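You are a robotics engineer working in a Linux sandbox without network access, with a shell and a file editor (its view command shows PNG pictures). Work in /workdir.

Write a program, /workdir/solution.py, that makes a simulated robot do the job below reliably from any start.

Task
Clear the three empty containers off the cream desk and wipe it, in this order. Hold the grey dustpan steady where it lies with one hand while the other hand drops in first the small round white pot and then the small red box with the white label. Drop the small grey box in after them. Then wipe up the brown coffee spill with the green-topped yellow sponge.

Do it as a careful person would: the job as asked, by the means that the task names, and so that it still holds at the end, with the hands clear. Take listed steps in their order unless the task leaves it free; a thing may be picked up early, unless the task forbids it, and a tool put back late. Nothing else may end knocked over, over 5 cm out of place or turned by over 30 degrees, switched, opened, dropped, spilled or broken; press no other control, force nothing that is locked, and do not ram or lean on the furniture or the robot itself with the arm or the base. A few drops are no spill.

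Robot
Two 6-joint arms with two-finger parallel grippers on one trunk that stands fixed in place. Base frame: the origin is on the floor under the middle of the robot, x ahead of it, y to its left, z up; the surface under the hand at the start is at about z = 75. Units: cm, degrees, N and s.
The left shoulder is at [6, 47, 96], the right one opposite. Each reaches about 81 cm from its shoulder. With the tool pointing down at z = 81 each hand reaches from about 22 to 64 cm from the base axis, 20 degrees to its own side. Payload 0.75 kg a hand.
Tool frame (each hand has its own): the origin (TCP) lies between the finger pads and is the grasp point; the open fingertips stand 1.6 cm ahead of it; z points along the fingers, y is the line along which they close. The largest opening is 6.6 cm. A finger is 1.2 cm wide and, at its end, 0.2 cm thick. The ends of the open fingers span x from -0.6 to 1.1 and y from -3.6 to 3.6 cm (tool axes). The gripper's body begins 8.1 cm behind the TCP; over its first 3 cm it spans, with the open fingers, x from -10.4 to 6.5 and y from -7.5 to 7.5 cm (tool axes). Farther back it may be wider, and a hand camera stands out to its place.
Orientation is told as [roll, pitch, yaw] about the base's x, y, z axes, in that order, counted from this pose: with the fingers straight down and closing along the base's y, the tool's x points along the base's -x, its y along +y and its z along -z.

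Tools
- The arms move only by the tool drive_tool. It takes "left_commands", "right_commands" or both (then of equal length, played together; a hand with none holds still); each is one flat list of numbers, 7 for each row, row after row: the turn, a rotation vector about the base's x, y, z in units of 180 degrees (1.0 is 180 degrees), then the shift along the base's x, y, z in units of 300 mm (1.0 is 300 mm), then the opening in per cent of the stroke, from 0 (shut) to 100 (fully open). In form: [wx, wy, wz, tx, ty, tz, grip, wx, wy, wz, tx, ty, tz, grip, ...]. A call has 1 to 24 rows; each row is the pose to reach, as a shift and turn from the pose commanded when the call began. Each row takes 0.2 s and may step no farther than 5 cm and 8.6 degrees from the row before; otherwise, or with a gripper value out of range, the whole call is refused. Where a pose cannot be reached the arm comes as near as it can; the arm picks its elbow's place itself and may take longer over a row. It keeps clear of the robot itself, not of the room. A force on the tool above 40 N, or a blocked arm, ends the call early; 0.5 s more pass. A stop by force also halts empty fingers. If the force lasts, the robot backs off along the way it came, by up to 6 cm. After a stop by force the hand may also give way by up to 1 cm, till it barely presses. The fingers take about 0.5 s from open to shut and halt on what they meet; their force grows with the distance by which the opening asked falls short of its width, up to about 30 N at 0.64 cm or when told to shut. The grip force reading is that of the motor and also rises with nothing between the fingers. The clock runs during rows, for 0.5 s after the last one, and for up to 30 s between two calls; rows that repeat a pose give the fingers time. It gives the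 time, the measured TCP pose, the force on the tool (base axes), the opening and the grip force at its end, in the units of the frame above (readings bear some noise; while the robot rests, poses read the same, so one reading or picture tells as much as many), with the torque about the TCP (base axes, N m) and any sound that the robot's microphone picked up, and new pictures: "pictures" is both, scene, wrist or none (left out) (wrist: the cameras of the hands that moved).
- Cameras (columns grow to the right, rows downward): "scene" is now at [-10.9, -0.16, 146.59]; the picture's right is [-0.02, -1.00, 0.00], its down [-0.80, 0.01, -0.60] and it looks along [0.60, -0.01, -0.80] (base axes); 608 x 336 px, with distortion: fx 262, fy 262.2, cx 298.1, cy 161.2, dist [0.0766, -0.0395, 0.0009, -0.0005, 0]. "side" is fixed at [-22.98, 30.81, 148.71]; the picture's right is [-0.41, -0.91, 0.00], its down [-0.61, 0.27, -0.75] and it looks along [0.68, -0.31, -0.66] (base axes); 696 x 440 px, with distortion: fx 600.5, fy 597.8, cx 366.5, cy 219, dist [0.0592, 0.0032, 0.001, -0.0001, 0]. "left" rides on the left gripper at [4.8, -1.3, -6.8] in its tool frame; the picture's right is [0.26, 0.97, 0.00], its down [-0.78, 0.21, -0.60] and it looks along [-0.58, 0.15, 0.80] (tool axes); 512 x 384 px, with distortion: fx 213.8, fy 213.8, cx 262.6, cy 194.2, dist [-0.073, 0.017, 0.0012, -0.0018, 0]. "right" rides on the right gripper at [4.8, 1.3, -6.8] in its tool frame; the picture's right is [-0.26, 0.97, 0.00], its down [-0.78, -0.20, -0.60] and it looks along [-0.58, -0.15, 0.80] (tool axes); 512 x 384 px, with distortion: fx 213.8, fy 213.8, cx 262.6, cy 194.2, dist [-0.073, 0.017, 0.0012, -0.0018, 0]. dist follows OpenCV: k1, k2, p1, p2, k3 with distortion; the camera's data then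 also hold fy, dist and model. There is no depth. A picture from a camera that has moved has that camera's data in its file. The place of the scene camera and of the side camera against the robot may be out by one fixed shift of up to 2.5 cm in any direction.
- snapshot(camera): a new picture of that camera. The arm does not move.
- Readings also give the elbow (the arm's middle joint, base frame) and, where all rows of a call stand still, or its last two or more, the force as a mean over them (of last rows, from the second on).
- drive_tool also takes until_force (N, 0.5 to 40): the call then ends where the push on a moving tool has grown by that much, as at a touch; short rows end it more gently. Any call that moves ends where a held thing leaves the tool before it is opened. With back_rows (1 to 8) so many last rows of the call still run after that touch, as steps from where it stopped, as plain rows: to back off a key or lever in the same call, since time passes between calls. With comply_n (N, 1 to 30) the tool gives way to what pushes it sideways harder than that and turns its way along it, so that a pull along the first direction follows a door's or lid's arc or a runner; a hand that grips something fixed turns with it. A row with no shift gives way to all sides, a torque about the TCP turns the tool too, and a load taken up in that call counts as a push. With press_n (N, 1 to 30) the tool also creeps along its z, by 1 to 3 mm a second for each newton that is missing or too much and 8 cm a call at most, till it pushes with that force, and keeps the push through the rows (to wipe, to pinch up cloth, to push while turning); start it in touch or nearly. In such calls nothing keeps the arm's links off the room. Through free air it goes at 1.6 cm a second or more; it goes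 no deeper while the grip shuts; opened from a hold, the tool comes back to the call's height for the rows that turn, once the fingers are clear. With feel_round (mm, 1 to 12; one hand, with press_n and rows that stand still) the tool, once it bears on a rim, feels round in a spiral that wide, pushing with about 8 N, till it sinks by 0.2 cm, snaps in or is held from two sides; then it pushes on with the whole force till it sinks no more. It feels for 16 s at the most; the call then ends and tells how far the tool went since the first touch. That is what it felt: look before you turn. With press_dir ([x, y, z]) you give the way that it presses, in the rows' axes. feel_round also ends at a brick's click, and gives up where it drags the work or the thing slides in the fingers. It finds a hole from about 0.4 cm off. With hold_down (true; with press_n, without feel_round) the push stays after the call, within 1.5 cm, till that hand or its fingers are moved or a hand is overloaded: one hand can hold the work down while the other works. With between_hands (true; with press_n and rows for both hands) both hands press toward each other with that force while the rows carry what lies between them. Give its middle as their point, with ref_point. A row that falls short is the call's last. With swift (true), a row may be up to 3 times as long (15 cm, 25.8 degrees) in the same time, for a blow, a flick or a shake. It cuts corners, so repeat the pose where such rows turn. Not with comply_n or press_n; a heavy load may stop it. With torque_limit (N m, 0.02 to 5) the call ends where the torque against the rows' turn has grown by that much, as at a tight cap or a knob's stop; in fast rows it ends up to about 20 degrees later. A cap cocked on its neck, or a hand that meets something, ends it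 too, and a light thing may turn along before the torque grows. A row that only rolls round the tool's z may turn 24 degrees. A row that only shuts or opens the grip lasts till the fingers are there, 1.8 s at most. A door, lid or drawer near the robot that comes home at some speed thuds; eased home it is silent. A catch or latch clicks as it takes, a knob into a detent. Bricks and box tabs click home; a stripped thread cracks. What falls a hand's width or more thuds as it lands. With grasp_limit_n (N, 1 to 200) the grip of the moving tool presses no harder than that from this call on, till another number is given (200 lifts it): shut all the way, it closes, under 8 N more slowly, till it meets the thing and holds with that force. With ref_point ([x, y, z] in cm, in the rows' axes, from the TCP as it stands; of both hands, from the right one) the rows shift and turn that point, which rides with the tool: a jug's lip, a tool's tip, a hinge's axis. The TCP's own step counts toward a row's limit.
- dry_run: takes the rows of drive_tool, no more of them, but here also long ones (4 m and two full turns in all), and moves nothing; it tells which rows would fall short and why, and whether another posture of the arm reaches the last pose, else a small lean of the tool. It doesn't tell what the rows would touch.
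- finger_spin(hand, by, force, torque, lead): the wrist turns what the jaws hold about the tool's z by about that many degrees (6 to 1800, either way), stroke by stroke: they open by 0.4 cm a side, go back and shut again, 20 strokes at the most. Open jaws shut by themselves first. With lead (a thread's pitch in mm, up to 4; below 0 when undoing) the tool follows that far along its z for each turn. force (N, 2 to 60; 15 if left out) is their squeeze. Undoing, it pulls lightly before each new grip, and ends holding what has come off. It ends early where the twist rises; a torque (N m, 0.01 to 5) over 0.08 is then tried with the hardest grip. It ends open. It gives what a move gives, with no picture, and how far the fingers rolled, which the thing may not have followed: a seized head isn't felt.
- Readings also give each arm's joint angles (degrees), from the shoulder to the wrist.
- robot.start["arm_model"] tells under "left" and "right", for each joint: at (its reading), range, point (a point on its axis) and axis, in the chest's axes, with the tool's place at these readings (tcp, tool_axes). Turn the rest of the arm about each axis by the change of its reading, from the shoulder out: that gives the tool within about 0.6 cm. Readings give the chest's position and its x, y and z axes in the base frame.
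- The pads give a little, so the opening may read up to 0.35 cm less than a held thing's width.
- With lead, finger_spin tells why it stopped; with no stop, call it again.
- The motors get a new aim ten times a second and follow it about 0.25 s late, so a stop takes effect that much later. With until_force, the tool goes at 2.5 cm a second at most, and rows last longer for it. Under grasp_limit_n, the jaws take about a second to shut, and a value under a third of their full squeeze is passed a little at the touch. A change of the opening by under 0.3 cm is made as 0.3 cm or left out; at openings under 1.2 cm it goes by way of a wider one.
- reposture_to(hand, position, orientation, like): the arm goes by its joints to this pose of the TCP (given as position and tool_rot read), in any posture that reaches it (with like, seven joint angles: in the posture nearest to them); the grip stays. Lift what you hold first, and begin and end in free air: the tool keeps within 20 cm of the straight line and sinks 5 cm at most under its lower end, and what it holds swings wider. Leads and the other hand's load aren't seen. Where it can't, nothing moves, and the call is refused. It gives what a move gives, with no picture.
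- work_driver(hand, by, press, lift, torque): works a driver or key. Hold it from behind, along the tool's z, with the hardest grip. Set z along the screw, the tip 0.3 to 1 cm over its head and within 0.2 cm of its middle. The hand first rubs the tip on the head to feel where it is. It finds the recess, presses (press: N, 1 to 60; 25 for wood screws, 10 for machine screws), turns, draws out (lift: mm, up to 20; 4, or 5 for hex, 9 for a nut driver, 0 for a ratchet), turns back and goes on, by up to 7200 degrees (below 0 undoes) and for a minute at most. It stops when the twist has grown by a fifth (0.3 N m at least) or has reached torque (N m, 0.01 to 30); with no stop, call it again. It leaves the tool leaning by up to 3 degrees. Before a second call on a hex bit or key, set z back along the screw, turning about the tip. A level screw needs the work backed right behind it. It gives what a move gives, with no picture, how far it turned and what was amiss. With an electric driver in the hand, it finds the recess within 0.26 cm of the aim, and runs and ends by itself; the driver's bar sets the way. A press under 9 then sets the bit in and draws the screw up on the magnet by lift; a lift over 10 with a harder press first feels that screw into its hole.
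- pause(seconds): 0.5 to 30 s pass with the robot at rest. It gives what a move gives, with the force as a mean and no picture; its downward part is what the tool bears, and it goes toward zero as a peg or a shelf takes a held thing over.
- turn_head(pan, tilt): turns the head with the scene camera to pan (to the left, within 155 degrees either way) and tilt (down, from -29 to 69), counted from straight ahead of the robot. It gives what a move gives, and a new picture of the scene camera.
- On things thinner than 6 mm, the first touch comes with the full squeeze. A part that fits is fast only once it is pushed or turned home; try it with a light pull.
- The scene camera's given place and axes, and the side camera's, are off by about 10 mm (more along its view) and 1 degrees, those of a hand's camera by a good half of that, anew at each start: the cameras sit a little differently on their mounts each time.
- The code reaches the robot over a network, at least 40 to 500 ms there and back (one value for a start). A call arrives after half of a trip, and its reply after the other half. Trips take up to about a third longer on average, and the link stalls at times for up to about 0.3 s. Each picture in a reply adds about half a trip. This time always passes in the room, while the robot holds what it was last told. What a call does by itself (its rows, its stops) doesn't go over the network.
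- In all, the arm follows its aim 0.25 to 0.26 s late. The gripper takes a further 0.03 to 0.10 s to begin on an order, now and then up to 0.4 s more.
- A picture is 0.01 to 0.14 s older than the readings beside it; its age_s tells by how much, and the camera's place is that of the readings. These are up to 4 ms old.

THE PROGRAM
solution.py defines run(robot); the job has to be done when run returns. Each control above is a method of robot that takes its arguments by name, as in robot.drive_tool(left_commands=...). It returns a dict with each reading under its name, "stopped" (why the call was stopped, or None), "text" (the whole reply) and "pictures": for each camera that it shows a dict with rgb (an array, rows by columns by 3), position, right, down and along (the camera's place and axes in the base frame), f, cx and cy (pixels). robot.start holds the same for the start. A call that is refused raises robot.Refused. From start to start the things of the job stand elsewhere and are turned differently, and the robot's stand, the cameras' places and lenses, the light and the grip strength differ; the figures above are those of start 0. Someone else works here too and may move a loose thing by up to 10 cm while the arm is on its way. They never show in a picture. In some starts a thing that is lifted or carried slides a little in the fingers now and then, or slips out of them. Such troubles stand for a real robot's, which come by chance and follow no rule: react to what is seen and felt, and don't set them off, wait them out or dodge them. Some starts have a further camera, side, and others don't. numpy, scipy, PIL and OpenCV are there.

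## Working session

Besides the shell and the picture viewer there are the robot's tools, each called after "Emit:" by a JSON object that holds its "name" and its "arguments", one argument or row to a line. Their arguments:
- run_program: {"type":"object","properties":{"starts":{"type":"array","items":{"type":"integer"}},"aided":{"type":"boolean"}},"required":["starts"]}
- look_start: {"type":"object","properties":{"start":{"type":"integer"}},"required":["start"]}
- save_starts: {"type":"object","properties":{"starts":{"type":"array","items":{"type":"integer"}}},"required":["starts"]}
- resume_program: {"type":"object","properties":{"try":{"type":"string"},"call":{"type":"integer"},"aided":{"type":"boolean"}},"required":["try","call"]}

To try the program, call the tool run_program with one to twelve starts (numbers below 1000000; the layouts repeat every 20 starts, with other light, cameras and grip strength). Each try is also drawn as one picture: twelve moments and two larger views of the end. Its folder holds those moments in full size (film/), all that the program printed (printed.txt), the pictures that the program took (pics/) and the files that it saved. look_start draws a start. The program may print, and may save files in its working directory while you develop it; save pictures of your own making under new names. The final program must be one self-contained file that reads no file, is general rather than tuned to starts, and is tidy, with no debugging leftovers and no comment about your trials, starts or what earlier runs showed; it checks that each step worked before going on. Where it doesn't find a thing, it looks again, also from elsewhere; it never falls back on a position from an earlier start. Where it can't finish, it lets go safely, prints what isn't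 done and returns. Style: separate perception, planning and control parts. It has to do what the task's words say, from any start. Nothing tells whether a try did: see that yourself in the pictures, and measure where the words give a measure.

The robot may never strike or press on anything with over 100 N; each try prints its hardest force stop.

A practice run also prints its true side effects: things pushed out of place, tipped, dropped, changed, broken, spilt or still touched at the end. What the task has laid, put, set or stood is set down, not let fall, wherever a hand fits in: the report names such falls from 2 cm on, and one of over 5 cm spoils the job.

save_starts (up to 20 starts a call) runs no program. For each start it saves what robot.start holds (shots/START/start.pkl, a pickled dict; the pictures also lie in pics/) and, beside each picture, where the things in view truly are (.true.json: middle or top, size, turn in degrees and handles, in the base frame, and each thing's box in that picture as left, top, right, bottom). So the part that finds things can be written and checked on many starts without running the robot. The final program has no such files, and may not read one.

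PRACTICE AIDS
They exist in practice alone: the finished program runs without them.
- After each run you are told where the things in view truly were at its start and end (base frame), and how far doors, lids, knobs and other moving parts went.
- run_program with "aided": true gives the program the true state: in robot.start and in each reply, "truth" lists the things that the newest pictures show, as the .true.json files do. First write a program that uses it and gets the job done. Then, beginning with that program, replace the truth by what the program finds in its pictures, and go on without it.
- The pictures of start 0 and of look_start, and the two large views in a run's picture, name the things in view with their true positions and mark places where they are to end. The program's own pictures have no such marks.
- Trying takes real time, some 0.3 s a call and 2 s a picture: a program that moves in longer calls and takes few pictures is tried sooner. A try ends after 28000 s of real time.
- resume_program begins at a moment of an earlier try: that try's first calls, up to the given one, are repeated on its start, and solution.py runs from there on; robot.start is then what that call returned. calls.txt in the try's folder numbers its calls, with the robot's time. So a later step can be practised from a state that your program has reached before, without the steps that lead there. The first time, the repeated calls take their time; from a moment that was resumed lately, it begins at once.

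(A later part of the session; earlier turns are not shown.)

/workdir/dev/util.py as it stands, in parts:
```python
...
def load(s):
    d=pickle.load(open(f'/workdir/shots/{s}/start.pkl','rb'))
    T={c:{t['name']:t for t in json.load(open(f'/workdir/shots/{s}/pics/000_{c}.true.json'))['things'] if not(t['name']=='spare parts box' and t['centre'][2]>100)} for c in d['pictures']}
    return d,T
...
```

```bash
        costs = grasps.cost + space.costs(Pose.stack(stops), grasps.opening)
        return replace(grasps, cost=costs)[np.argsort(costs)[:np.isfinite(costs).sum()]]

    def transfers(self, side, other_tool, name, count=3000):
        """Good ways to get a container into the dustpan, each to another spot; the best first."""
        thing, pan, rng = self.world.things[name], self.world.things[PAN].pose, self.rng
        space = self.space(side, other_tool, (name,))
        grasps = self.rated(space, thing, container_grasps(thing.shape, rng))
        if not len(grasps):
            return None
        many, rim, height = 12 * count, underside(thing.shape), thing.shape.size[2]
        chances = np.exp((grasps.cost[0] - grasps.cost) / 2)
        grasps = grasps[rng.choice(len(grasps), many, p=chances / chances.sum())]
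        spots = rng.uniform((-2, -10.5, 0), (9.5, 10.5, 0), (many, 3))
        aim = heading(pan.outward(spots) - space.arm.shoulder) - pan.yaw + rng.normal(0, 28, many)
        extra_tilt = now_and_then(rng, many, 0.5, -8, 32 if height < 2.5 else 8)
        R = turn("ZYZ", columns(aim, -extra_tilt, -heading(-grasps.held.R[:, 0])))
        spots[:, 2] = 0.5 + now_and_then(rng, many, 0.5, 0, 3) - (R[:, 2] @ rim.T).min(axis=1)
        fall = spots[:, 2] + height / 2 * (R[:, 2, 2] - 1)
        costs = (grasps.cost + (1.0 if height < 2.5 else 2.0) * fall + 3 * (fall > 1.7)
                 + (spots[:, 0] - 6).clip(0) ** 2 / 5)
        ways = Transfer(grasps, Pose(spots + PAN_FLOOR * UP, R), costs)
        ways = ways[np.flatnonzero((space.slack(ways.release(pan)) > 0) & (fall < 3.8))[:count]]
        if not len(ways):
            return None
        tools = ways.release(pan)
        costs = ways.cost + space.costs(Pose.stack([tools.shifted(lift * UP) for lift in (CARRY_LIFT, 3, 0)]),
                                        ways.grasp.width + FINGER_PLAY, ways.grasp.held.outward(rim))
        order = np.argsort(costs)[:np.isfinite(costs).sum()]
        cells = np.c_[ways.spot.p[order, :2] / 1.5, ways.spot.p[order, 2] / 2, ways.spot.yaw[order] / 60].round()
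        order = order[np.sort(np.unique(cells, axis=0, return_index=True)[1])[:90]]
        return replace(ways, cost=costs)[order] if len(order) else None

    def _release_cover(self, side, name, ways, lift=0.0):
        tools = ways.release(self.world.things[PAN].pose).shifted(lift * UP)
        load = ways.grasp.held.outward(underside(self.world.things[name].shape))
        return self.space(side).cover(tools, ways.grasp.width + FINGER_PLAY, load)

    def _clashes(self, side, name, ways, later_name, later_ways):
        """For each spot of one container, the cost that it adds to each way of a later one."""
        cover = self._release_cover(side, later_name, later_ways)
        spots = self.world.things[PAN].pose @ ways.spot
        shape = self.world.things[name].shape
        return np.array([crowding(solids_of(name, shape, Pose.flat(*p[:2], yaw, DESK_Z + PAN_FLOOR))[0].gaps(*cover))
                         for p, yaw in zip(spots.p, spots.yaw)])

    def _ways_with_room_for_last(self, picker, names):
        """Ways for the first containers, with the cost for each choice of their spots, all following."""
        ways = [self.transfers(picker, None, name) for name in names]
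        if any(way is None for way in ways):
            return None, None
        axes = [tuple(k for k in range(len(names)) if k != own) for own in range(len(names))]
        table = sum(np.expand_dims(way.cost, axis) for way, axis in zip(ways, axes))
        if len(names) == 2:
            table = table + self._clashes(picker, names[0], ways[0], names[1], ways[1])
        if GREY_BOX in self.world.unseen:
            return ways, table
        own, other = (self.transfers(side, None, GREY_BOX) for side in (picker, OTHER[picker]))
        last = np.full(table.shape, 40.0 if other is None else other.cost[0] + 2)
        if own is not None:
            clashes = sum(np.expand_dims(self._clashes(picker, name, way, GREY_BOX, own), axis)
                          for name, way, axis in zip(names, ways, axes))
            last = np.minimum(last, (own.cost + clashes).min(axis=-1))
        return ways, table + last

    def with_pan_held(self, names, holding=None):
        """The plan for the first of these containers, chosen so that the others can follow.

        `holding` is the side and tool pose of a hand that holds the dustpan already.
        """
        pan, plans = self.world.things[PAN], []
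        for holder in SIDES if holding is None else holding[:1]:
            picker = OTHER[holder]
            holds = self.rated(self.space(holder, None, (PAN,)), pan, handle_grasps())[:80]
            ways, table = self._ways_with_room_for_last(picker, names) if len(holds) else (None, None)
            if ways is None:
                continue
            releasing = [[self._release_cover(picker, name, way, lift) for lift in (0, CARRY_LIFT)]
                         for name, way in zip(names, ways)]
            picking = [[self.arms[picker].spheres(self.world.things[name].pose @ way.grasp.path[:, k], FULL_OPENING)
                        for k in (0, -1)] for name, way in zip(names, ways)]
            for hold in holds if holding is None else [None]:
                tool = holding[1] if hold is None else pan.pose @ hold.path[-1]
                cover = self.arms[holder].spheres(tool, 3.0)
                for late in (False, True) if holding is None else (False,):
                    total = table + (0.0 if hold is None else hold.cost + 25 * late)
                    for k in range(len(names)):
                        covers = releasing[k] + ([] if late else picking[k])
                        gaps = np.min([sphere_gaps(*c, *cover) for c in covers], axis=0) - ARMS_APART
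                        total = total + crowding(gaps, 4.0).reshape(-1, *[1] * (len(names) - 1 - k))
                    best = np.unravel_index(total.argmin(), total.shape)
                    if np.isfinite(total[best]):
                        plans.append(Plan(picker, ways[0][best[0]], hold, late, total[best]))
        return min(plans, key=lambda plan: plan.cost, default=None)

    def with_either_hand(self, name):
        ways = {side: self.transfers(side, self.parking(OTHER[side]), name) for side in SIDES}
        plans = [Plan(side, way[0], cost=way.cost[0]) for side, way in ways.items() if way is not None]
        return min(plans, key=lambda plan: plan.cost, default=None)

    def sponge_grasp(self, side):
        """The best grasp of the sponge, if any. It is better nudged outward: the arm sags as it draws in."""
        sponge = self.world.things[SPONGE]
        grasps = sponge_grasps(sponge.shape)
        paths = sponge.pose @ grasps.path
        inward = unit(paths.p[:, 2] - paths.p[:, 4]) @ unit((sponge.pose.p - self.arms[side].shoulder) * [1, 1, 0])
        grasps = self.rated(self.space(side, self.parking(OTHER[side]), (SPONGE,)), sponge,
                            replace(grasps, cost=grasps.cost + 8 * (inward + 0.1).clip(0)))
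        return grasps[0] if len(grasps) else None

    def strokes(self, space, held, stain, level):
        """Lanes across a stain, from near to far: each a stack of tool poses on an arc about the shoulder."""
        offsets = stain - space.arm.shoulder
        distances, bearings = np.linalg.norm(offsets[:, :2], axis=1), heading(offsets)
        middle, spread = (distances.max() + distances.min()) / 2, max(np.ptp(distances) / 2 - 2.0, 1.0)
        per_cm = np.degrees(1 / middle)
        span = np.arange(bearings.min() - 4.5 * per_cm, bearings.max() + 4.5 * per_cm, per_cm)
        load, lanes = held.outward(underside(self.world.things[SPONGE].shape)), []
        for distance in middle + spread * np.array([-1.0, 0.0, 1.0]):
            places = space.arm.poses(columns(distance, span, level, 0, 0, 0)).p
            arc = Pose(places, turn("z", span - heading(-held.R[0]))) @ held.inverse()
            clear = np.isfinite(space.costs(Pose.stack([arc.shifted(4 * UP), arc]), 4.0, load))
            runs = [list(run) for free, run in itertools.groupby(range(len(arc)), clear.__getitem__) if free]
            if max(map(len, runs), default=0) >= 6:
                lanes.append(arc[max(runs, key=len)])
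        return lanes
E
python - <<'E'
s=open('/workdir/dev/t_plan.py').read()
s=s[:s.index('def desc')]+'''def desc(P,h,pose): return np.round(P.arms[h].coordinates(pose)[[0,3,4,5]]).astype(int)
def rl(r): return '!!!NOROUTE' if r is None else len(r)
def one(s):
    w,P=setup(s); holding=None; pan=w.things[PAN].pose; cur={h:P.parking(h) for h in SIDES}; out=f'{s}'
    for i,n in enumerate(CONTAINERS):
        t0=time.time()
        if i==2: cur[OTHER[k]]=P.parking(OTHER[k])
        pl=P.with_pan_held(CONTAINERS[i:2],holding) if i<2 else P.with_either_hand(n)
        if pl is None and holding and i<2: out+=' regrip'; pl=P.with_pan_held(CONTAINERS[i:2])
        if pl is None: out+=f'\\n   {n} !!!NO WAY'; continue
        k=pl.picker; h=OTHER[k]
        if i==2 and k!=k0: cur[h]=P.parking(h)
        k0=k
        if pl.hold is not None:
            ht=pan@pl.hold.path[-1]; holding=(h,ht)
            out+=f' hold {h} {desc(P,h,ht)} x{pl.hold.path[-1].p[0]:.0f} c{pl.hold.cost:.1f} total {pl.cost:.0f} {"LATE" if pl.hold_late else ""} r{rl(P.space(h,P.parking(k)).route(P.parking(h),pan@pl.hold.path[0],6.6))}'
            cur[h]=P.parking(h) if pl.hold_late else ht
        g=pl.transfer.grasp; th=w.things[n]; path=th.pose@g.path; rel=pl.transfer.release(pan)
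        r1=P.space(k,cur[h]).route(cur[k],path[0],6.6); r2=P.space(k,cur[h],(n,)).route(path[-1].shifted(9*UP),rel.shifted(9*UP),4,g.held.outward(underside(th.shape)))
        pp=pan@pl.transfer.spot; cur[k]=rel.shifted(9*UP)
        out+=f'\\n   {n[:3]} {k[0]} c{g.cost:.1f}+{pl.transfer.cost-g.cost:.1f} {desc(P,k,path[-1])} op{g.opening:.1f} -> {desc(P,k,rel)} {pl.transfer.spot.p.round(1)} {rl(r1)} {rl(r2)} t{time.time()-t0:.0f}'
        w.place(replace(th,pose=Pose.flat(*pp.p[:2],pp.yaw,75.3))); w.cleared.add(n)
        if pl.hold_late: holding=None
    g=P.sponge_grasp('left')
    if g is None: return out+' !!!NO SPONGE'
    sp=w.things[SPONGE]; path=sp.pose@g.path
    L=P.strokes(P.space('left',P.parking('right'),(SPONGE,)),g.held,w.spill,74.6)
    b=heading(w.spill.mean(0)-P.arms['left'].shoulder)
    return out+f" | spo c{g.cost:.1f} {desc(P,'left',path[-1])} {rl(P.space('left',P.parking('right')).route(cur['left'],path[0],6.6))} {[int(round(np.radians(heading(l[i].p-P.arms['left'].shoulder)-b)*40)) for l in L for i in(0,-1)]}"
if __name__=='__main__':
    from multiprocessing import Pool
    with Pool(2) as p:
        for o in p.imap(one,[int(a) for a in sys.argv[1:]] or sorted(int(x) for x in os.listdir('shots'))): print(o)
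'''
open('/workdir/dev/t_plan.py','w').write(s)
E
export OMP_NUM_THREADS=1 OPENBLAS_NUM_THREADS=1; time python dev/t_plan.py
```

```text
0 hold right [ 36 -36  15   0] x-14 c0.8 total 15  r12
   whi l c0.6+2.0 [ 54 -25  20   0] op6.6 -> [65 -6 26  0] [2.9 1.8 1. ] 15 13 t4
   red l c0.7+2.4 [ 40 -54  12   0] op6.6 -> [62  3 13  0] [6.7 6.5 0.9] 12 13 t1
   gre l c1.2+5.4 [59 34 12  0] op6.6 -> [69 -8 38  0] [ 4.4 -2.9  1.7] 13 15 t1 | spo c2.0 [48 32  0  0] 16 [-8, 4, -8, 4, -8, 5]
1 hold right [25  1 15 12] x-14 c1.4 total 22  r11
   whi l c0.9+3.2 [64  1 24  0] op6.6 -> [68 -5 31  0] [7.6 1.1 1. ] 19 12 t3
   red l c0.5+2.8 [ 46 -46   5   0] op6.6 -> [66 14 25  0] [2.6 5.4 2. ] 11 13 t1
   gre l c3.8+6.2 [68 -7 28  0] op6.6 -> [ 63 -19  28   0] [9.2 6.1 1.4] 17 15 t1 | spo c0.2 [56  7  0  0] 16 [-7, 3, -7, 4, -7, 4]
3 hold right [ 59 -47   0  12] x-12 c1.0 total 8  r16
   whi l c0.1+1.4 [ 60 -11  10   0] op6.6 -> [ 53 -35  10   0] [ 3.1 -7.9  0.8] 18 14 t4
   red l c0.3+1.6 [ 38 -33   1   0] op6.6 -> [ 55 -21   1   0] [ 8.2 -2.1  0.8] 7 8 t1
   gre l c2.6+0.9 [64 36 26  0] op6.6 -> [64  2 26  0] [4.7 6.5 0.8] 17 22 t1 | spo c0.5 [56 47 10  0] 17 [-8, 4, -8, 4, -8, 5]
4 hold right [ 39 -78  15  12] x-11 c2.2 total 24  r17
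   whi l c0.5+2.6 [57 13 27  0] op6.6 -> [ 64 -36  27   0] [5.3 8.5 0.8] 16 11 t7
   red l c0.9+5.6 [50 54 21  0] op6.6 -> [71 -2 39  0] [7.9 1.3 1.9] 20 13 t2
   gre r c6.7+5.2 [ 72 -14  44   0] op6.6 -> [42 66 40  0] [ 2.5 -4.2  1.9] 20 17 t2 | spo c9.6 [45 57 10  0] 16 [-8, 4, -8, 5, -8, 6]
5 hold right [ 51 -48  15  12] x-12 c1.0 total 18  r13
   whi l c0.1+1.4 [50 13 14  0] op6.6 -> [ 61 -31  14   0] [ 5.9 -7.8  0.8] 14 10 t3
   red l c5.8+2.6 [ 42  -3  20 -21] op5.0 -> [67 -4 34  0] [6.8 0.9 1.6] 10 11 t2
   gre r c3.4+4.3 [68 27 36  0] op6.6 -> [ 43 -38  36   0] [0.7 0.2 0.8] 19 14 t2 | spo c1.3 [ 58 -69  10   0] 16 [-8, 4, -8, 5, -8, 6]
6 hold left [66 55 45  0] x-8 c5.6 total 34  r20
   whi r c1.3+2.2 [ 67 -22  30   0] op6.6 -> [53 27 28  0] [7.5 3.5 0.9] 23 11 t5
   red r c0.5+0.7 [ 59 -39  10   0] op6.6 -> [ 46 -24   8   0] [ 6.  -4.7  0.9] 20 19 t1
   gre l c10.2+7.7 [ 70  49  43 -13] op6.5 -> [ 69 -22  44   0] [5.9 8.3 1.9] 21 16 t1 | spo c1.0 [52 -4  0  0] 10 [-7, 4, -7, 5, -7, 6]
7 hold right [ 40 -70  29  14] x-11 c2.3 total 30  r16
   whi l c1.3+5.3 [56 53 31  0] op6.6 -> [ 69 -10  37   0] [7.7 9.  1.2] 16 14 t7
   red l c0.8+7.9 [ 52 -55  14   0] op6.6 -> [67  6 30  0] [2.  7.1 1.8] 11 14 t2
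   gre r c6.0+2.7 [70 27 39  0] op6.6 -> [50 30 39  0] [6.9 0.3 0.8] 20 9 t2 | spo c0.7 [ 52 -54   0   0] 24 [-8, 6, -8, 7, -8, 7]
8 hold left [ 63 -26  30   0] x-14 c1.2 total 38 LATE r18
   whi r c0.5+1.6 [ 64 -11  26   0] op6.6 -> [47  3 18  0] [2.9 7.4 1. ] 18 10 t3 hold left [ 63 -12  27 -28] x-14 c3.9 total 18  r18
   red r c0.5+1.5 [ 54 -25  22   1] op6.6 -> [ 36 -46  22   0] [ 4.5 -3.4  0.8] 21 20 t3
   gre r c5.2+3.9 [ 69 -32  37   0] op6.6 -> [ 40 -35  35   0] [8.9 3.6 0.9] 14 13 t1 | spo c1.9 [ 53 -19   0   6] 21 [-7, 6, -7, 6, -7, 6]
9 hold right [ 56 -21   0  12] x-12 c0.6 total 17  r15
   whi l c0.5+2.7 [49 30 25  0] op6.6 -> [ 61 -14  25   0] [ 2.2 -7.8  0.8] 13 10 t5
   red l c3.2+4.0 [ 43 -93  21   0] op6.6 -> [62 41 24  0] [ 8.8 -6.6  1. ] 18 28 t1
   gre l c2.1+3.1 [64  2 27  0] op6.6 -> [70  1 41  0] [5.5 1.7 1.5] 15 14 t1 | spo c0.1 [53 15 10  0] 15 [-8, 4, -8, 5, -8, 6]
10 hold left [ 69  76  11 -41] x-14 c7.4 total 19  r20
   whi r c2.8+2.9 [71  9 42  0] op6.6 -> [48 42 42  0] [3.5 8.  0.8] 20 11 t4
   red r c1.3+0.8 [ 58 -55   0   0] op6.6 -> [ 40 -33   0   0] [ 4.6 -5.1  0.8] 27 18 t2
   gre r c1.5+1.6 [ 64 -22  21   0] op6.6 -> [45  7 19  0] [6.3 1.9 0.9] 12 9 t1 | spo c1.4 [ 60 -22  10   0] 17 [-7, 3, -7, 4, -7, 5]
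11 hold right [ 61 -44  15  12] x-15 c1.6 total 16  r21
   whi l c0.5+2.6 [56 21 27  0] op6.6 -> [67 -2 27  0] [ 1.5 -6.2  0.8] 15 6 t3
   red l c2.4+3.0 [ 49 -80  30   0] op6.6 -> [67 13 30  0] [8.3 1.  0.8] 18 20 t1
   gre l c1.8+2.8 [61 36 21  0] op5.5 -> [ 62 -11  21   0] [ 7.9 -7.   0.8] 18 16 t1 | spo c2.5 [53 86 20  0] 22 [-8, 4, -8, 4]
12 hold right [ 56 -38  15  12] x-12 c0.8 total 19  r15
   whi l c0.9+2.1 [ 66 -10  25   0] op6.6 -> [ 65 -19  25   0] [ 2.4 -7.1  0.8] 19 7 t3
   red l c0.7+2.9 [ 55 -46  22   0] op6.6 -> [63 27 22  0] [ 7.8 -5.3  0.8] 7 16 t1
   gre l c6.8+3.9 [68 37 37 -4] op6.6 -> [71  3 41  0] [7.4 2.9 0.9] 14 16 t1 | spo c1.6 [ 55 -71   0   0] 16 [-7, 4, -7, 5, -7, 6]
13 hold right [ 40  87 -12 -12] x-12 c3.3 total 39  r19
   whi l c2.1+7.0 [ 60 -43  32   0] op6.6 -> [72 11 39  0] [7.8 7.  1. ] 17 12 t6
   red l c1.8+8.1 [ 48 -77  22   0] op6.6 -> [ 68 -19  28   0] [2.5 6.1 1.2] 19 13 t1
   gre l c2.8+9.6 [63 57 35  0] op6.6 -> [67 19 35  0] [1.7 6.5 3.8] 17 12 t1 | spo c0.5 [ 51 -47  10   0] 15 [-8, 4, -8, 5, -8, 6]
14 hold left [ 73 -89  -9  41] x-12 c12.1 total 29  r22
   whi r c1.2+2.6 [68  6 36  0] op6.6 -> [49 52 36  0] [6.1 5.5 0.8] 19 11 t4
   red r c0.3+0.5 [56 39  8  0] op6.6 -> [45 12  8  0] [ 5.9 -2.4  0.8] 7 11 t1
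   gre l c8.1+13.3 [ 65 -20  22  19] op5.5 -> [ 68 -16  40   0] [1.3 7.9 3.1] 19 16 t1 | spo c0.4 [ 54 -38  10   0] 12 [-7, 3, -7, 4, -7, 5]
15 hold right [ 57 -53 -12  12] x-12 c1.6 total 15  r16
   whi l c0.7+2.1 [ 61 -39  24   0] op6.6 -> [65 23 29  0] [ 1.4 -5.7  0.9] 18 14 t3
   red l c0.4+1.7 [43 40 14  0] op6.6 -> [62  1 14  0] [ 7.4 -3.8  0.8] 11 9 t1
   gre l c6.1+2.4 [67  8 28  0] op6.6 -> [ 66 -14  28   0] [7.9 4.5 0.8] 15 18 t1 | spo c3.5 [ 59 -77   0   6] 18 [-7, 4, -7, 4, -7, 5]
16 hold right [ 42 -48  45   0] x-11 c2.9 total 20  r12
   whi l c0.4+1.5 [56  9 26  0] op6.6 -> [ 63 -14  26   0] [4.3 8.1 0.8] 15 7 t4
   red l c0.7+5.8 [ 40 -15  15   0] op6.6 -> [70  8 31  0] [5.6 0.9 1.7] 11 13 t1
   gre l c2.5+8.6 [67  1 26  0] op6.6 -> [66 22 26  0] [8.8 6.6 1.9] 12 10 t1 | spo c1.3 [51 68 20  0] 12 []
17 hold right [ 58 -12   0  12] x-12 c0.6 total 22  r16
   whi l c0.8+2.1 [56 48 24  0] op6.6 -> [ 66 -10  28   0] [ 3.3 -6.6  0.9] 16 13 t3
   red l c0.1+6.3 [47  2 16  0] op6.6 -> [64  3 16  0] [ 8.5 -9.5  0.8] 10 8 t1
   gre l c3.2+7.3 [69 18 39  0] op6.6 -> [72 -7 39  0] [ 5.3 -0.8  1.4] 14 14 t1 | spo c0.7 [ 52 -54   0   0] 14 [-7, 4, -7, 5, -7, 6]
18 hold right [ 42 -65  15  12] x-14 c2.0 total 12  r16
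   whi l c0.2+2.6 [ 56 -17  17   0] op6.6 -> [60 -3 17  0] [8.7 7.6 0.8] 16 8 t3
   red l c0.3+2.7 [45 31 16  0] op6.6 -> [ 60 -42  16   0] [2.7 4.  0.8] 9 16 t1
   gre l c1.8+2.1 [ 62 -38  31   0] op6.6 -> [68  3 31  0] [ 6.2 -2.9  0.8] 13 13 t1 | spo c1.2 [ 46 -68   0   0] 15 [-8, 4, -8, 4, -8, 5]
19 hold right [ 34 -70  15  12] x-14 c2.8 total 30  r16
   whi l c1.1+6.4 [58 30 34  0] op6.6 -> [ 71 -10  41   0] [7.7 9.  1.2] 16 10 t6
   red l c2.2+9.6 [48 82 20  0] op6.6 -> [70  6 42  0] [2.6 5.3 3.9] 20 17 t2
   gre r c4.2+2.3 [70  4 33  0] op6.6 -> [41 39 29  0] [ 6.  -7.5  0.9] 20 15 t1 | spo c1.6 [ 58 -33  10   0] 16 [-7, 3, -7, 4, -7, 5]
real	1m9.857s
user	2m5.655s
sys	0m5.161s
```

```bash
cd /workdir; grep -v "^{" runs/005_start0/printed.txt | tail -28 | cut -c1-150; python - <<'E'
import pickle
L=pickle.load(open('runs/005_start0/log.pkl','rb'))
print([k for k in L[-1][1]]); print([ (k,type(v).__name__) for k,v in L[-1][1]['pictures']['left'].items()])
for t,r,c in L:
    if t=='wipe': print([ (x['centre'],x['top_z']) for x in r['truth'] if x['name']=='sponge'], r['left_position'])
E
```

```text
by left goal [48.5 26.2 77.6] err [ 0.03 -0.08  0.08] [-0.   0.2 -0. ] lag [0. 0. 0.] F [-8.6, 4.2, 0.4] op 3.77 7.4 t 116.7
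by left goal [48.5 26.1 83.7] err [-0.3   0.12 -1.5 ] [0.8 1.2 0.1] lag [-0.3   0.12 -1.5 ] F [-1.1, 1.2, -8.6] op 3.77 7.3 t 118.3
go left goal [32.2 20.9 83.8] err [ 0.35  0.16 -0.22] [0.1 1.2 0.5] lag [ 0.35  0.16 -0.22] F [10.8, -10.3, -5.1] op 3.77 7.6 t 120.7
to left goal [32.2 20.9 80.8] err [ 0.15 -0.32  1.29] [-1.4 -1.4 -0.5] lag [ 0.49 -0.16  1.08] F [1.7, -2.5, 6.1] op 3.77 7.5 t 121.9
to left goal [32.2 20.9 79.3] err [-0.16  0.03 -0.21] [ 0.2  0.1 -0.1] lag [ 0.33 -0.13  0.87] F [-1.5, 2.0, 6.5] op 3.77 7.7 t 123.2
to left goal [32.2 20.9 78.3] err [-0.11  0.02  0.07] [ 0.2  0.1 -0.1] lag [ 0.22 -0.11  0.94] F [-4.3, 4.0, 7.7] op 3.77 7.3 t 124.1
to left goal [32.2 20.9 77.7] err [-0.05 -0.02  0.13] [0.1 0.  0. ] lag [ 0.17 -0.13  1.08] F [-5.2, 5.0, 8.8] op 3.77 7.6 t 124.9
to left goal [32.2 20.9 77.3] err [ 0.18 -0.08  0.17] [-0.3 -0.3  0.1] lag [ 0.34 -0.21  1.25] F [-1.9, 1.4, 10.1] op 3.77 7.7 t 125.8
to left goal [34.7 23.8 77.3] err [-0.11 -0.36 -0.05] [-0.6  0.2 -0.3] lag [ 0.24 -0.56  1.21] F [-6.4, -0.5, 11.5] op 3.8 7.9 t 127.4
to left goal [37.  26.9 77.3] err [ 0.06 -0.2  -0.1 ] [-0.1 -0.2  0. ] lag [ 0.3  -0.76  1.11] F [-3.0, -3.9, 7.7] op 3.8 8.0 t 129.0
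to left goal [38.9 30.3 77.3] err [-0.04 -0.04 -0.08] [0.2 0.1 0. ] lag [ 0.27 -0.8   1.03] F [-8.5, -0.8, 7.1] op 3.8 8.1 t 130.6
to left goal [37.  26.9 77.3] err [ 0.52  0.93 -0.08] [ 0.6 -0.   0.7] lag [0.79 0.14 0.96] F [1.2, 4.4, 7.0] op 3.8 8.1 t 132.2
to left goal [34.7 23.8 77.3] err [ 0.    0.18 -0.13] [ 0.2  0.3 -0.2] lag [0.79 0.32 0.83] F [2.6, 3.0, 8.2] op 3.8 8.1 t 133.9
to left goal [32.2 20.9 77.3] err [-0.01  0.01 -0.17] [-0.1 -0.1  0. ] lag [0.78 0.33 0.66] F [6.0, 1.7, 4.3] op 3.8 8.4 t 135.6
to left goal [34.7 23.8 77.3] err [-0.85 -0.71 -0.15] [ 0.1  0.5 -0.8] lag [-0.07 -0.37  0.52] F [-4.6, -1.5, 1.2] op 3.8 8.2 t 137.3
to left goal [37.  26.9 77.3] err [-0.14 -0.04 -0.12] [0.  0.3 0.2] lag [-0.2  -0.41  0.4 ] F [-2.7, -3.8, 2.9] op 3.8 8.1 t 138.9
to left goal [38.9 30.3 77.3] err [-0.02  0.07 -0.06] [-0.1  0.1  0.2] lag [-0.22 -0.34  0.35] F [-1.0, -3.3, 3.1] op 3.8 7.9 t 140.3
to left goal [37.  26.9 77.3] err [ 0.48  0.76 -0.07] [ 0.4 -0.2  0.4] lag [0.27 0.43 0.28] F [-0.5, 3.6, -0.8] op 3.8 8.3 t 141.9
to left goal [34.7 23.8 77.3] err [ 0.07  0.07 -0.05] [ 0.4 -0.3 -0.2] lag [0.34 0.5  0.23] F [3.9, -0.4, -1.3] op 3.8 7.3 t 143.5
to left goal [32.2 20.9 77.3] err [-0.06  0.   -0.02] [0.  0.4 0.1] lag [0.28 0.5  0.22] F [4.4, -0.5, -1.0] op 3.8 7.4 t 145.2
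by left goal [32.1 20.9 85.3] err [-0.32 -0.2  -0.82] [ 0.3  0.8 -0.4] lag [-0.04  0.3  -0.6 ] F [-1.4, -0.1, -10.8] op 3.77 7.3 t 147.1
go left goal [49.3 27.  83.8] err [ 0.03 -0.1   0.61] [-0.4 -0.8 -0.5] lag [ 0.03 -0.1   0.61] F [-15.9, 6.4, 0.8] op 3.77 7.5 t 149.3
down left goal [49.3 27.  80.8] err [ 0.4  -0.11  0.23] [-0.1 -0.2  0.3] lag [ 0.44 -0.21  0.85] F [3.3, -1.8, 5.3] op 3.77 7.6 t 151.1
down left goal [49.3 27.  79.3] err [-0.01  0.08  0.13] [0.1 0.2 0.4] lag [ 0.43 -0.13  0.98] F [4.1, -0.6, 5.8] op 3.77 7.6 t 152.1
down left goal [49.3 27.  78.3] err [-0.02 -0.01 -0.07] [-0.   0.1  0. ] lag [ 0.42 -0.13  0.91] F [4.2, -1.6, 5.8] op 3.77 7.5 t 153.1
down left goal [49.3 27.  77.7] err [0.02 0.   0.13] [-0.1  0.1  0. ] lag [ 0.44 -0.13  1.05] F [2.5, -1.5, 5.8] op 3.77 7.1 t 154.0
by left goal [49.4 27.  77.8] err [-0.04  0.04 -0.15] [ 0.2 -0.1 -0. ] lag [ 0.4  -0.09  0.9 ] F [3.3, -1.1, 5.7] op 6.58 0.0 t 155.6
by left goal [49.3 27.1 89.7] err [-0.32  0.06 -2.33] [ 1.   2.3 -0. ] lag [ 0.08 -0.03 -1.43] F [-0.7, 0.3, -9.3] op 6.58 0.1 t 157.8
['stopped', 'text', 'taken', 'truth', 'pictures']
[('position', 'ndarray'), ('right', 'ndarray'), ('down', 'ndarray'), ('along', 'ndarray'), ('f', 'float'), ('cx', 'float'), ('cy', 'float'), ('fy', 'float'), ('dist', 'ndarray'), ('model', 'str'), ('age_s', 'float'), ('rgb', 'ndarray')]Traceback (most recent call last):
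  File "<stdin>", line 5, in <module>
KeyError: 'left_position'
```

```bash
cd /workdir; ls; wc -l src/*; cat src/0_head.py
```

```text
dev
pics
runs
shots
solution.py
src
start0
summ.py
view
  117 src/0_head.py
  469 src/1_percept.py
  128 src/2_calib.py
  114 src/3_world.py
  512 src/4_plan.py
 1340 total
"""Clear three containers into a dustpan that the other hand holds, then wipe up a spill.

Parts: geometry, perception, planning, control, and the job itself.
Units are cm and degrees, in the robot's base frame unless a name says otherwise.
"""
import copy
import itertools
from dataclasses import dataclass, field, replace

import cv2
import numpy as np
from scipy.ndimage import map_coordinates
from scipy.optimize import least_squares
from scipy.spatial.distance import cdist
from scipy.spatial.transform import Rotation

# ======================================================================================
# Geometry
# ======================================================================================

DESK_Z = 75.0
UP = np.array([0.0, 0.0, 1.0])
FINGERS_DOWN = np.diag([-1.0, 1.0, -1.0])
FULL_OPENING = 6.6
TIP_AHEAD = 1.6                         # fingertips ahead of the TCP


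def turn(axis, degrees):
    """Rotation matrix (or a stack of them) about the x, y or z axis."""
    return Rotation.from_euler(axis, degrees, degrees=True).as_matrix()


def turn_by(vector):
    """Rotation matrix of a rotation vector in radians."""
    return cv2.Rodrigues(np.asarray(vector, float))[0]


def turn_between(start, end):
    """Rotation vector in radians that takes one orientation to another."""
    return Rotation.from_matrix(end @ start.T).as_rotvec()


def rotated(R, vectors):
    return (R @ np.asarray(vectors)[..., None])[..., 0]


def columns(*values):
    """Numbers, or arrays of them, as the parts of vectors."""
    return np.stack(np.broadcast_arrays(*values), axis=-1).astype(float)


def wrap(degrees, period=360.0):
    return (degrees + period / 2) % period - period / 2


def unit(vector):
    return vector / (np.linalg.norm(vector, axis=-1, keepdims=True) + 1e-9)


def heading(vector):
    return np.degrees(np.arctan2(vector[..., 1], vector[..., 0]))


def tool_axes(yaw, tilt=0.0, lean=0.0):
    """Fingers down, tipped towards the heading `yaw` by `tilt` and to its left by `lean`."""
    return turn("ZYX", columns(yaw, -tilt, lean)) @ FINGERS_DOWN


@dataclass(frozen=True)
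class Pose:
    """A frame, or a stack of frames: the origin, and the axes as the columns of a matrix."""
    p: np.ndarray
    R: np.ndarray

    @staticmethod
    def flat(x, y, yaw, z=DESK_Z):
        return Pose(np.array([x, y, z], float), turn_by([0.0, 0.0, np.radians(yaw)]))

    @staticmethod
    def small(vector):
        """A correction: a shift (3 numbers) and a rotation vector (3 numbers)."""
        return Pose(np.asarray(vector[:3], float), turn_by(vector[3:]))

    @staticmethod
    def stack(poses):
        """Poses, or equally long stacks of them, side by side along a new last axis."""
        return Pose(np.stack([pose.p for pose in poses], axis=-2), np.stack([pose.R for pose in poses], axis=-3))

    def __getitem__(self, index):
        return Pose(self.p[index], self.R[index])

    def __len__(self):
        return len(self.p)

    def __matmul__(self, other):
        return Pose(self.p + rotated(self.R, other.p), self.R @ other.R)

    def inverse(self):
        back = np.swapaxes(self.R, -1, -2)
        return Pose(-rotated(back, self.p), back)

    def outward(self, points):
        """Points of this frame in the base frame; a stack gives all of them for each frame."""
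        origin = self.p if self.p.ndim == 1 else self.p[..., None, :]
        return np.asarray(points) @ np.swapaxes(self.R, -1, -2) + origin

    def inward(self, points):
        """Points of the base frame in this frame."""
        return (np.asarray(points) - self.p) @ self.R

    def shifted(self, shift):
        return Pose(self.p + shift, self.R)

    @property
    def yaw(self):
        return heading(self.R[..., 0])
```

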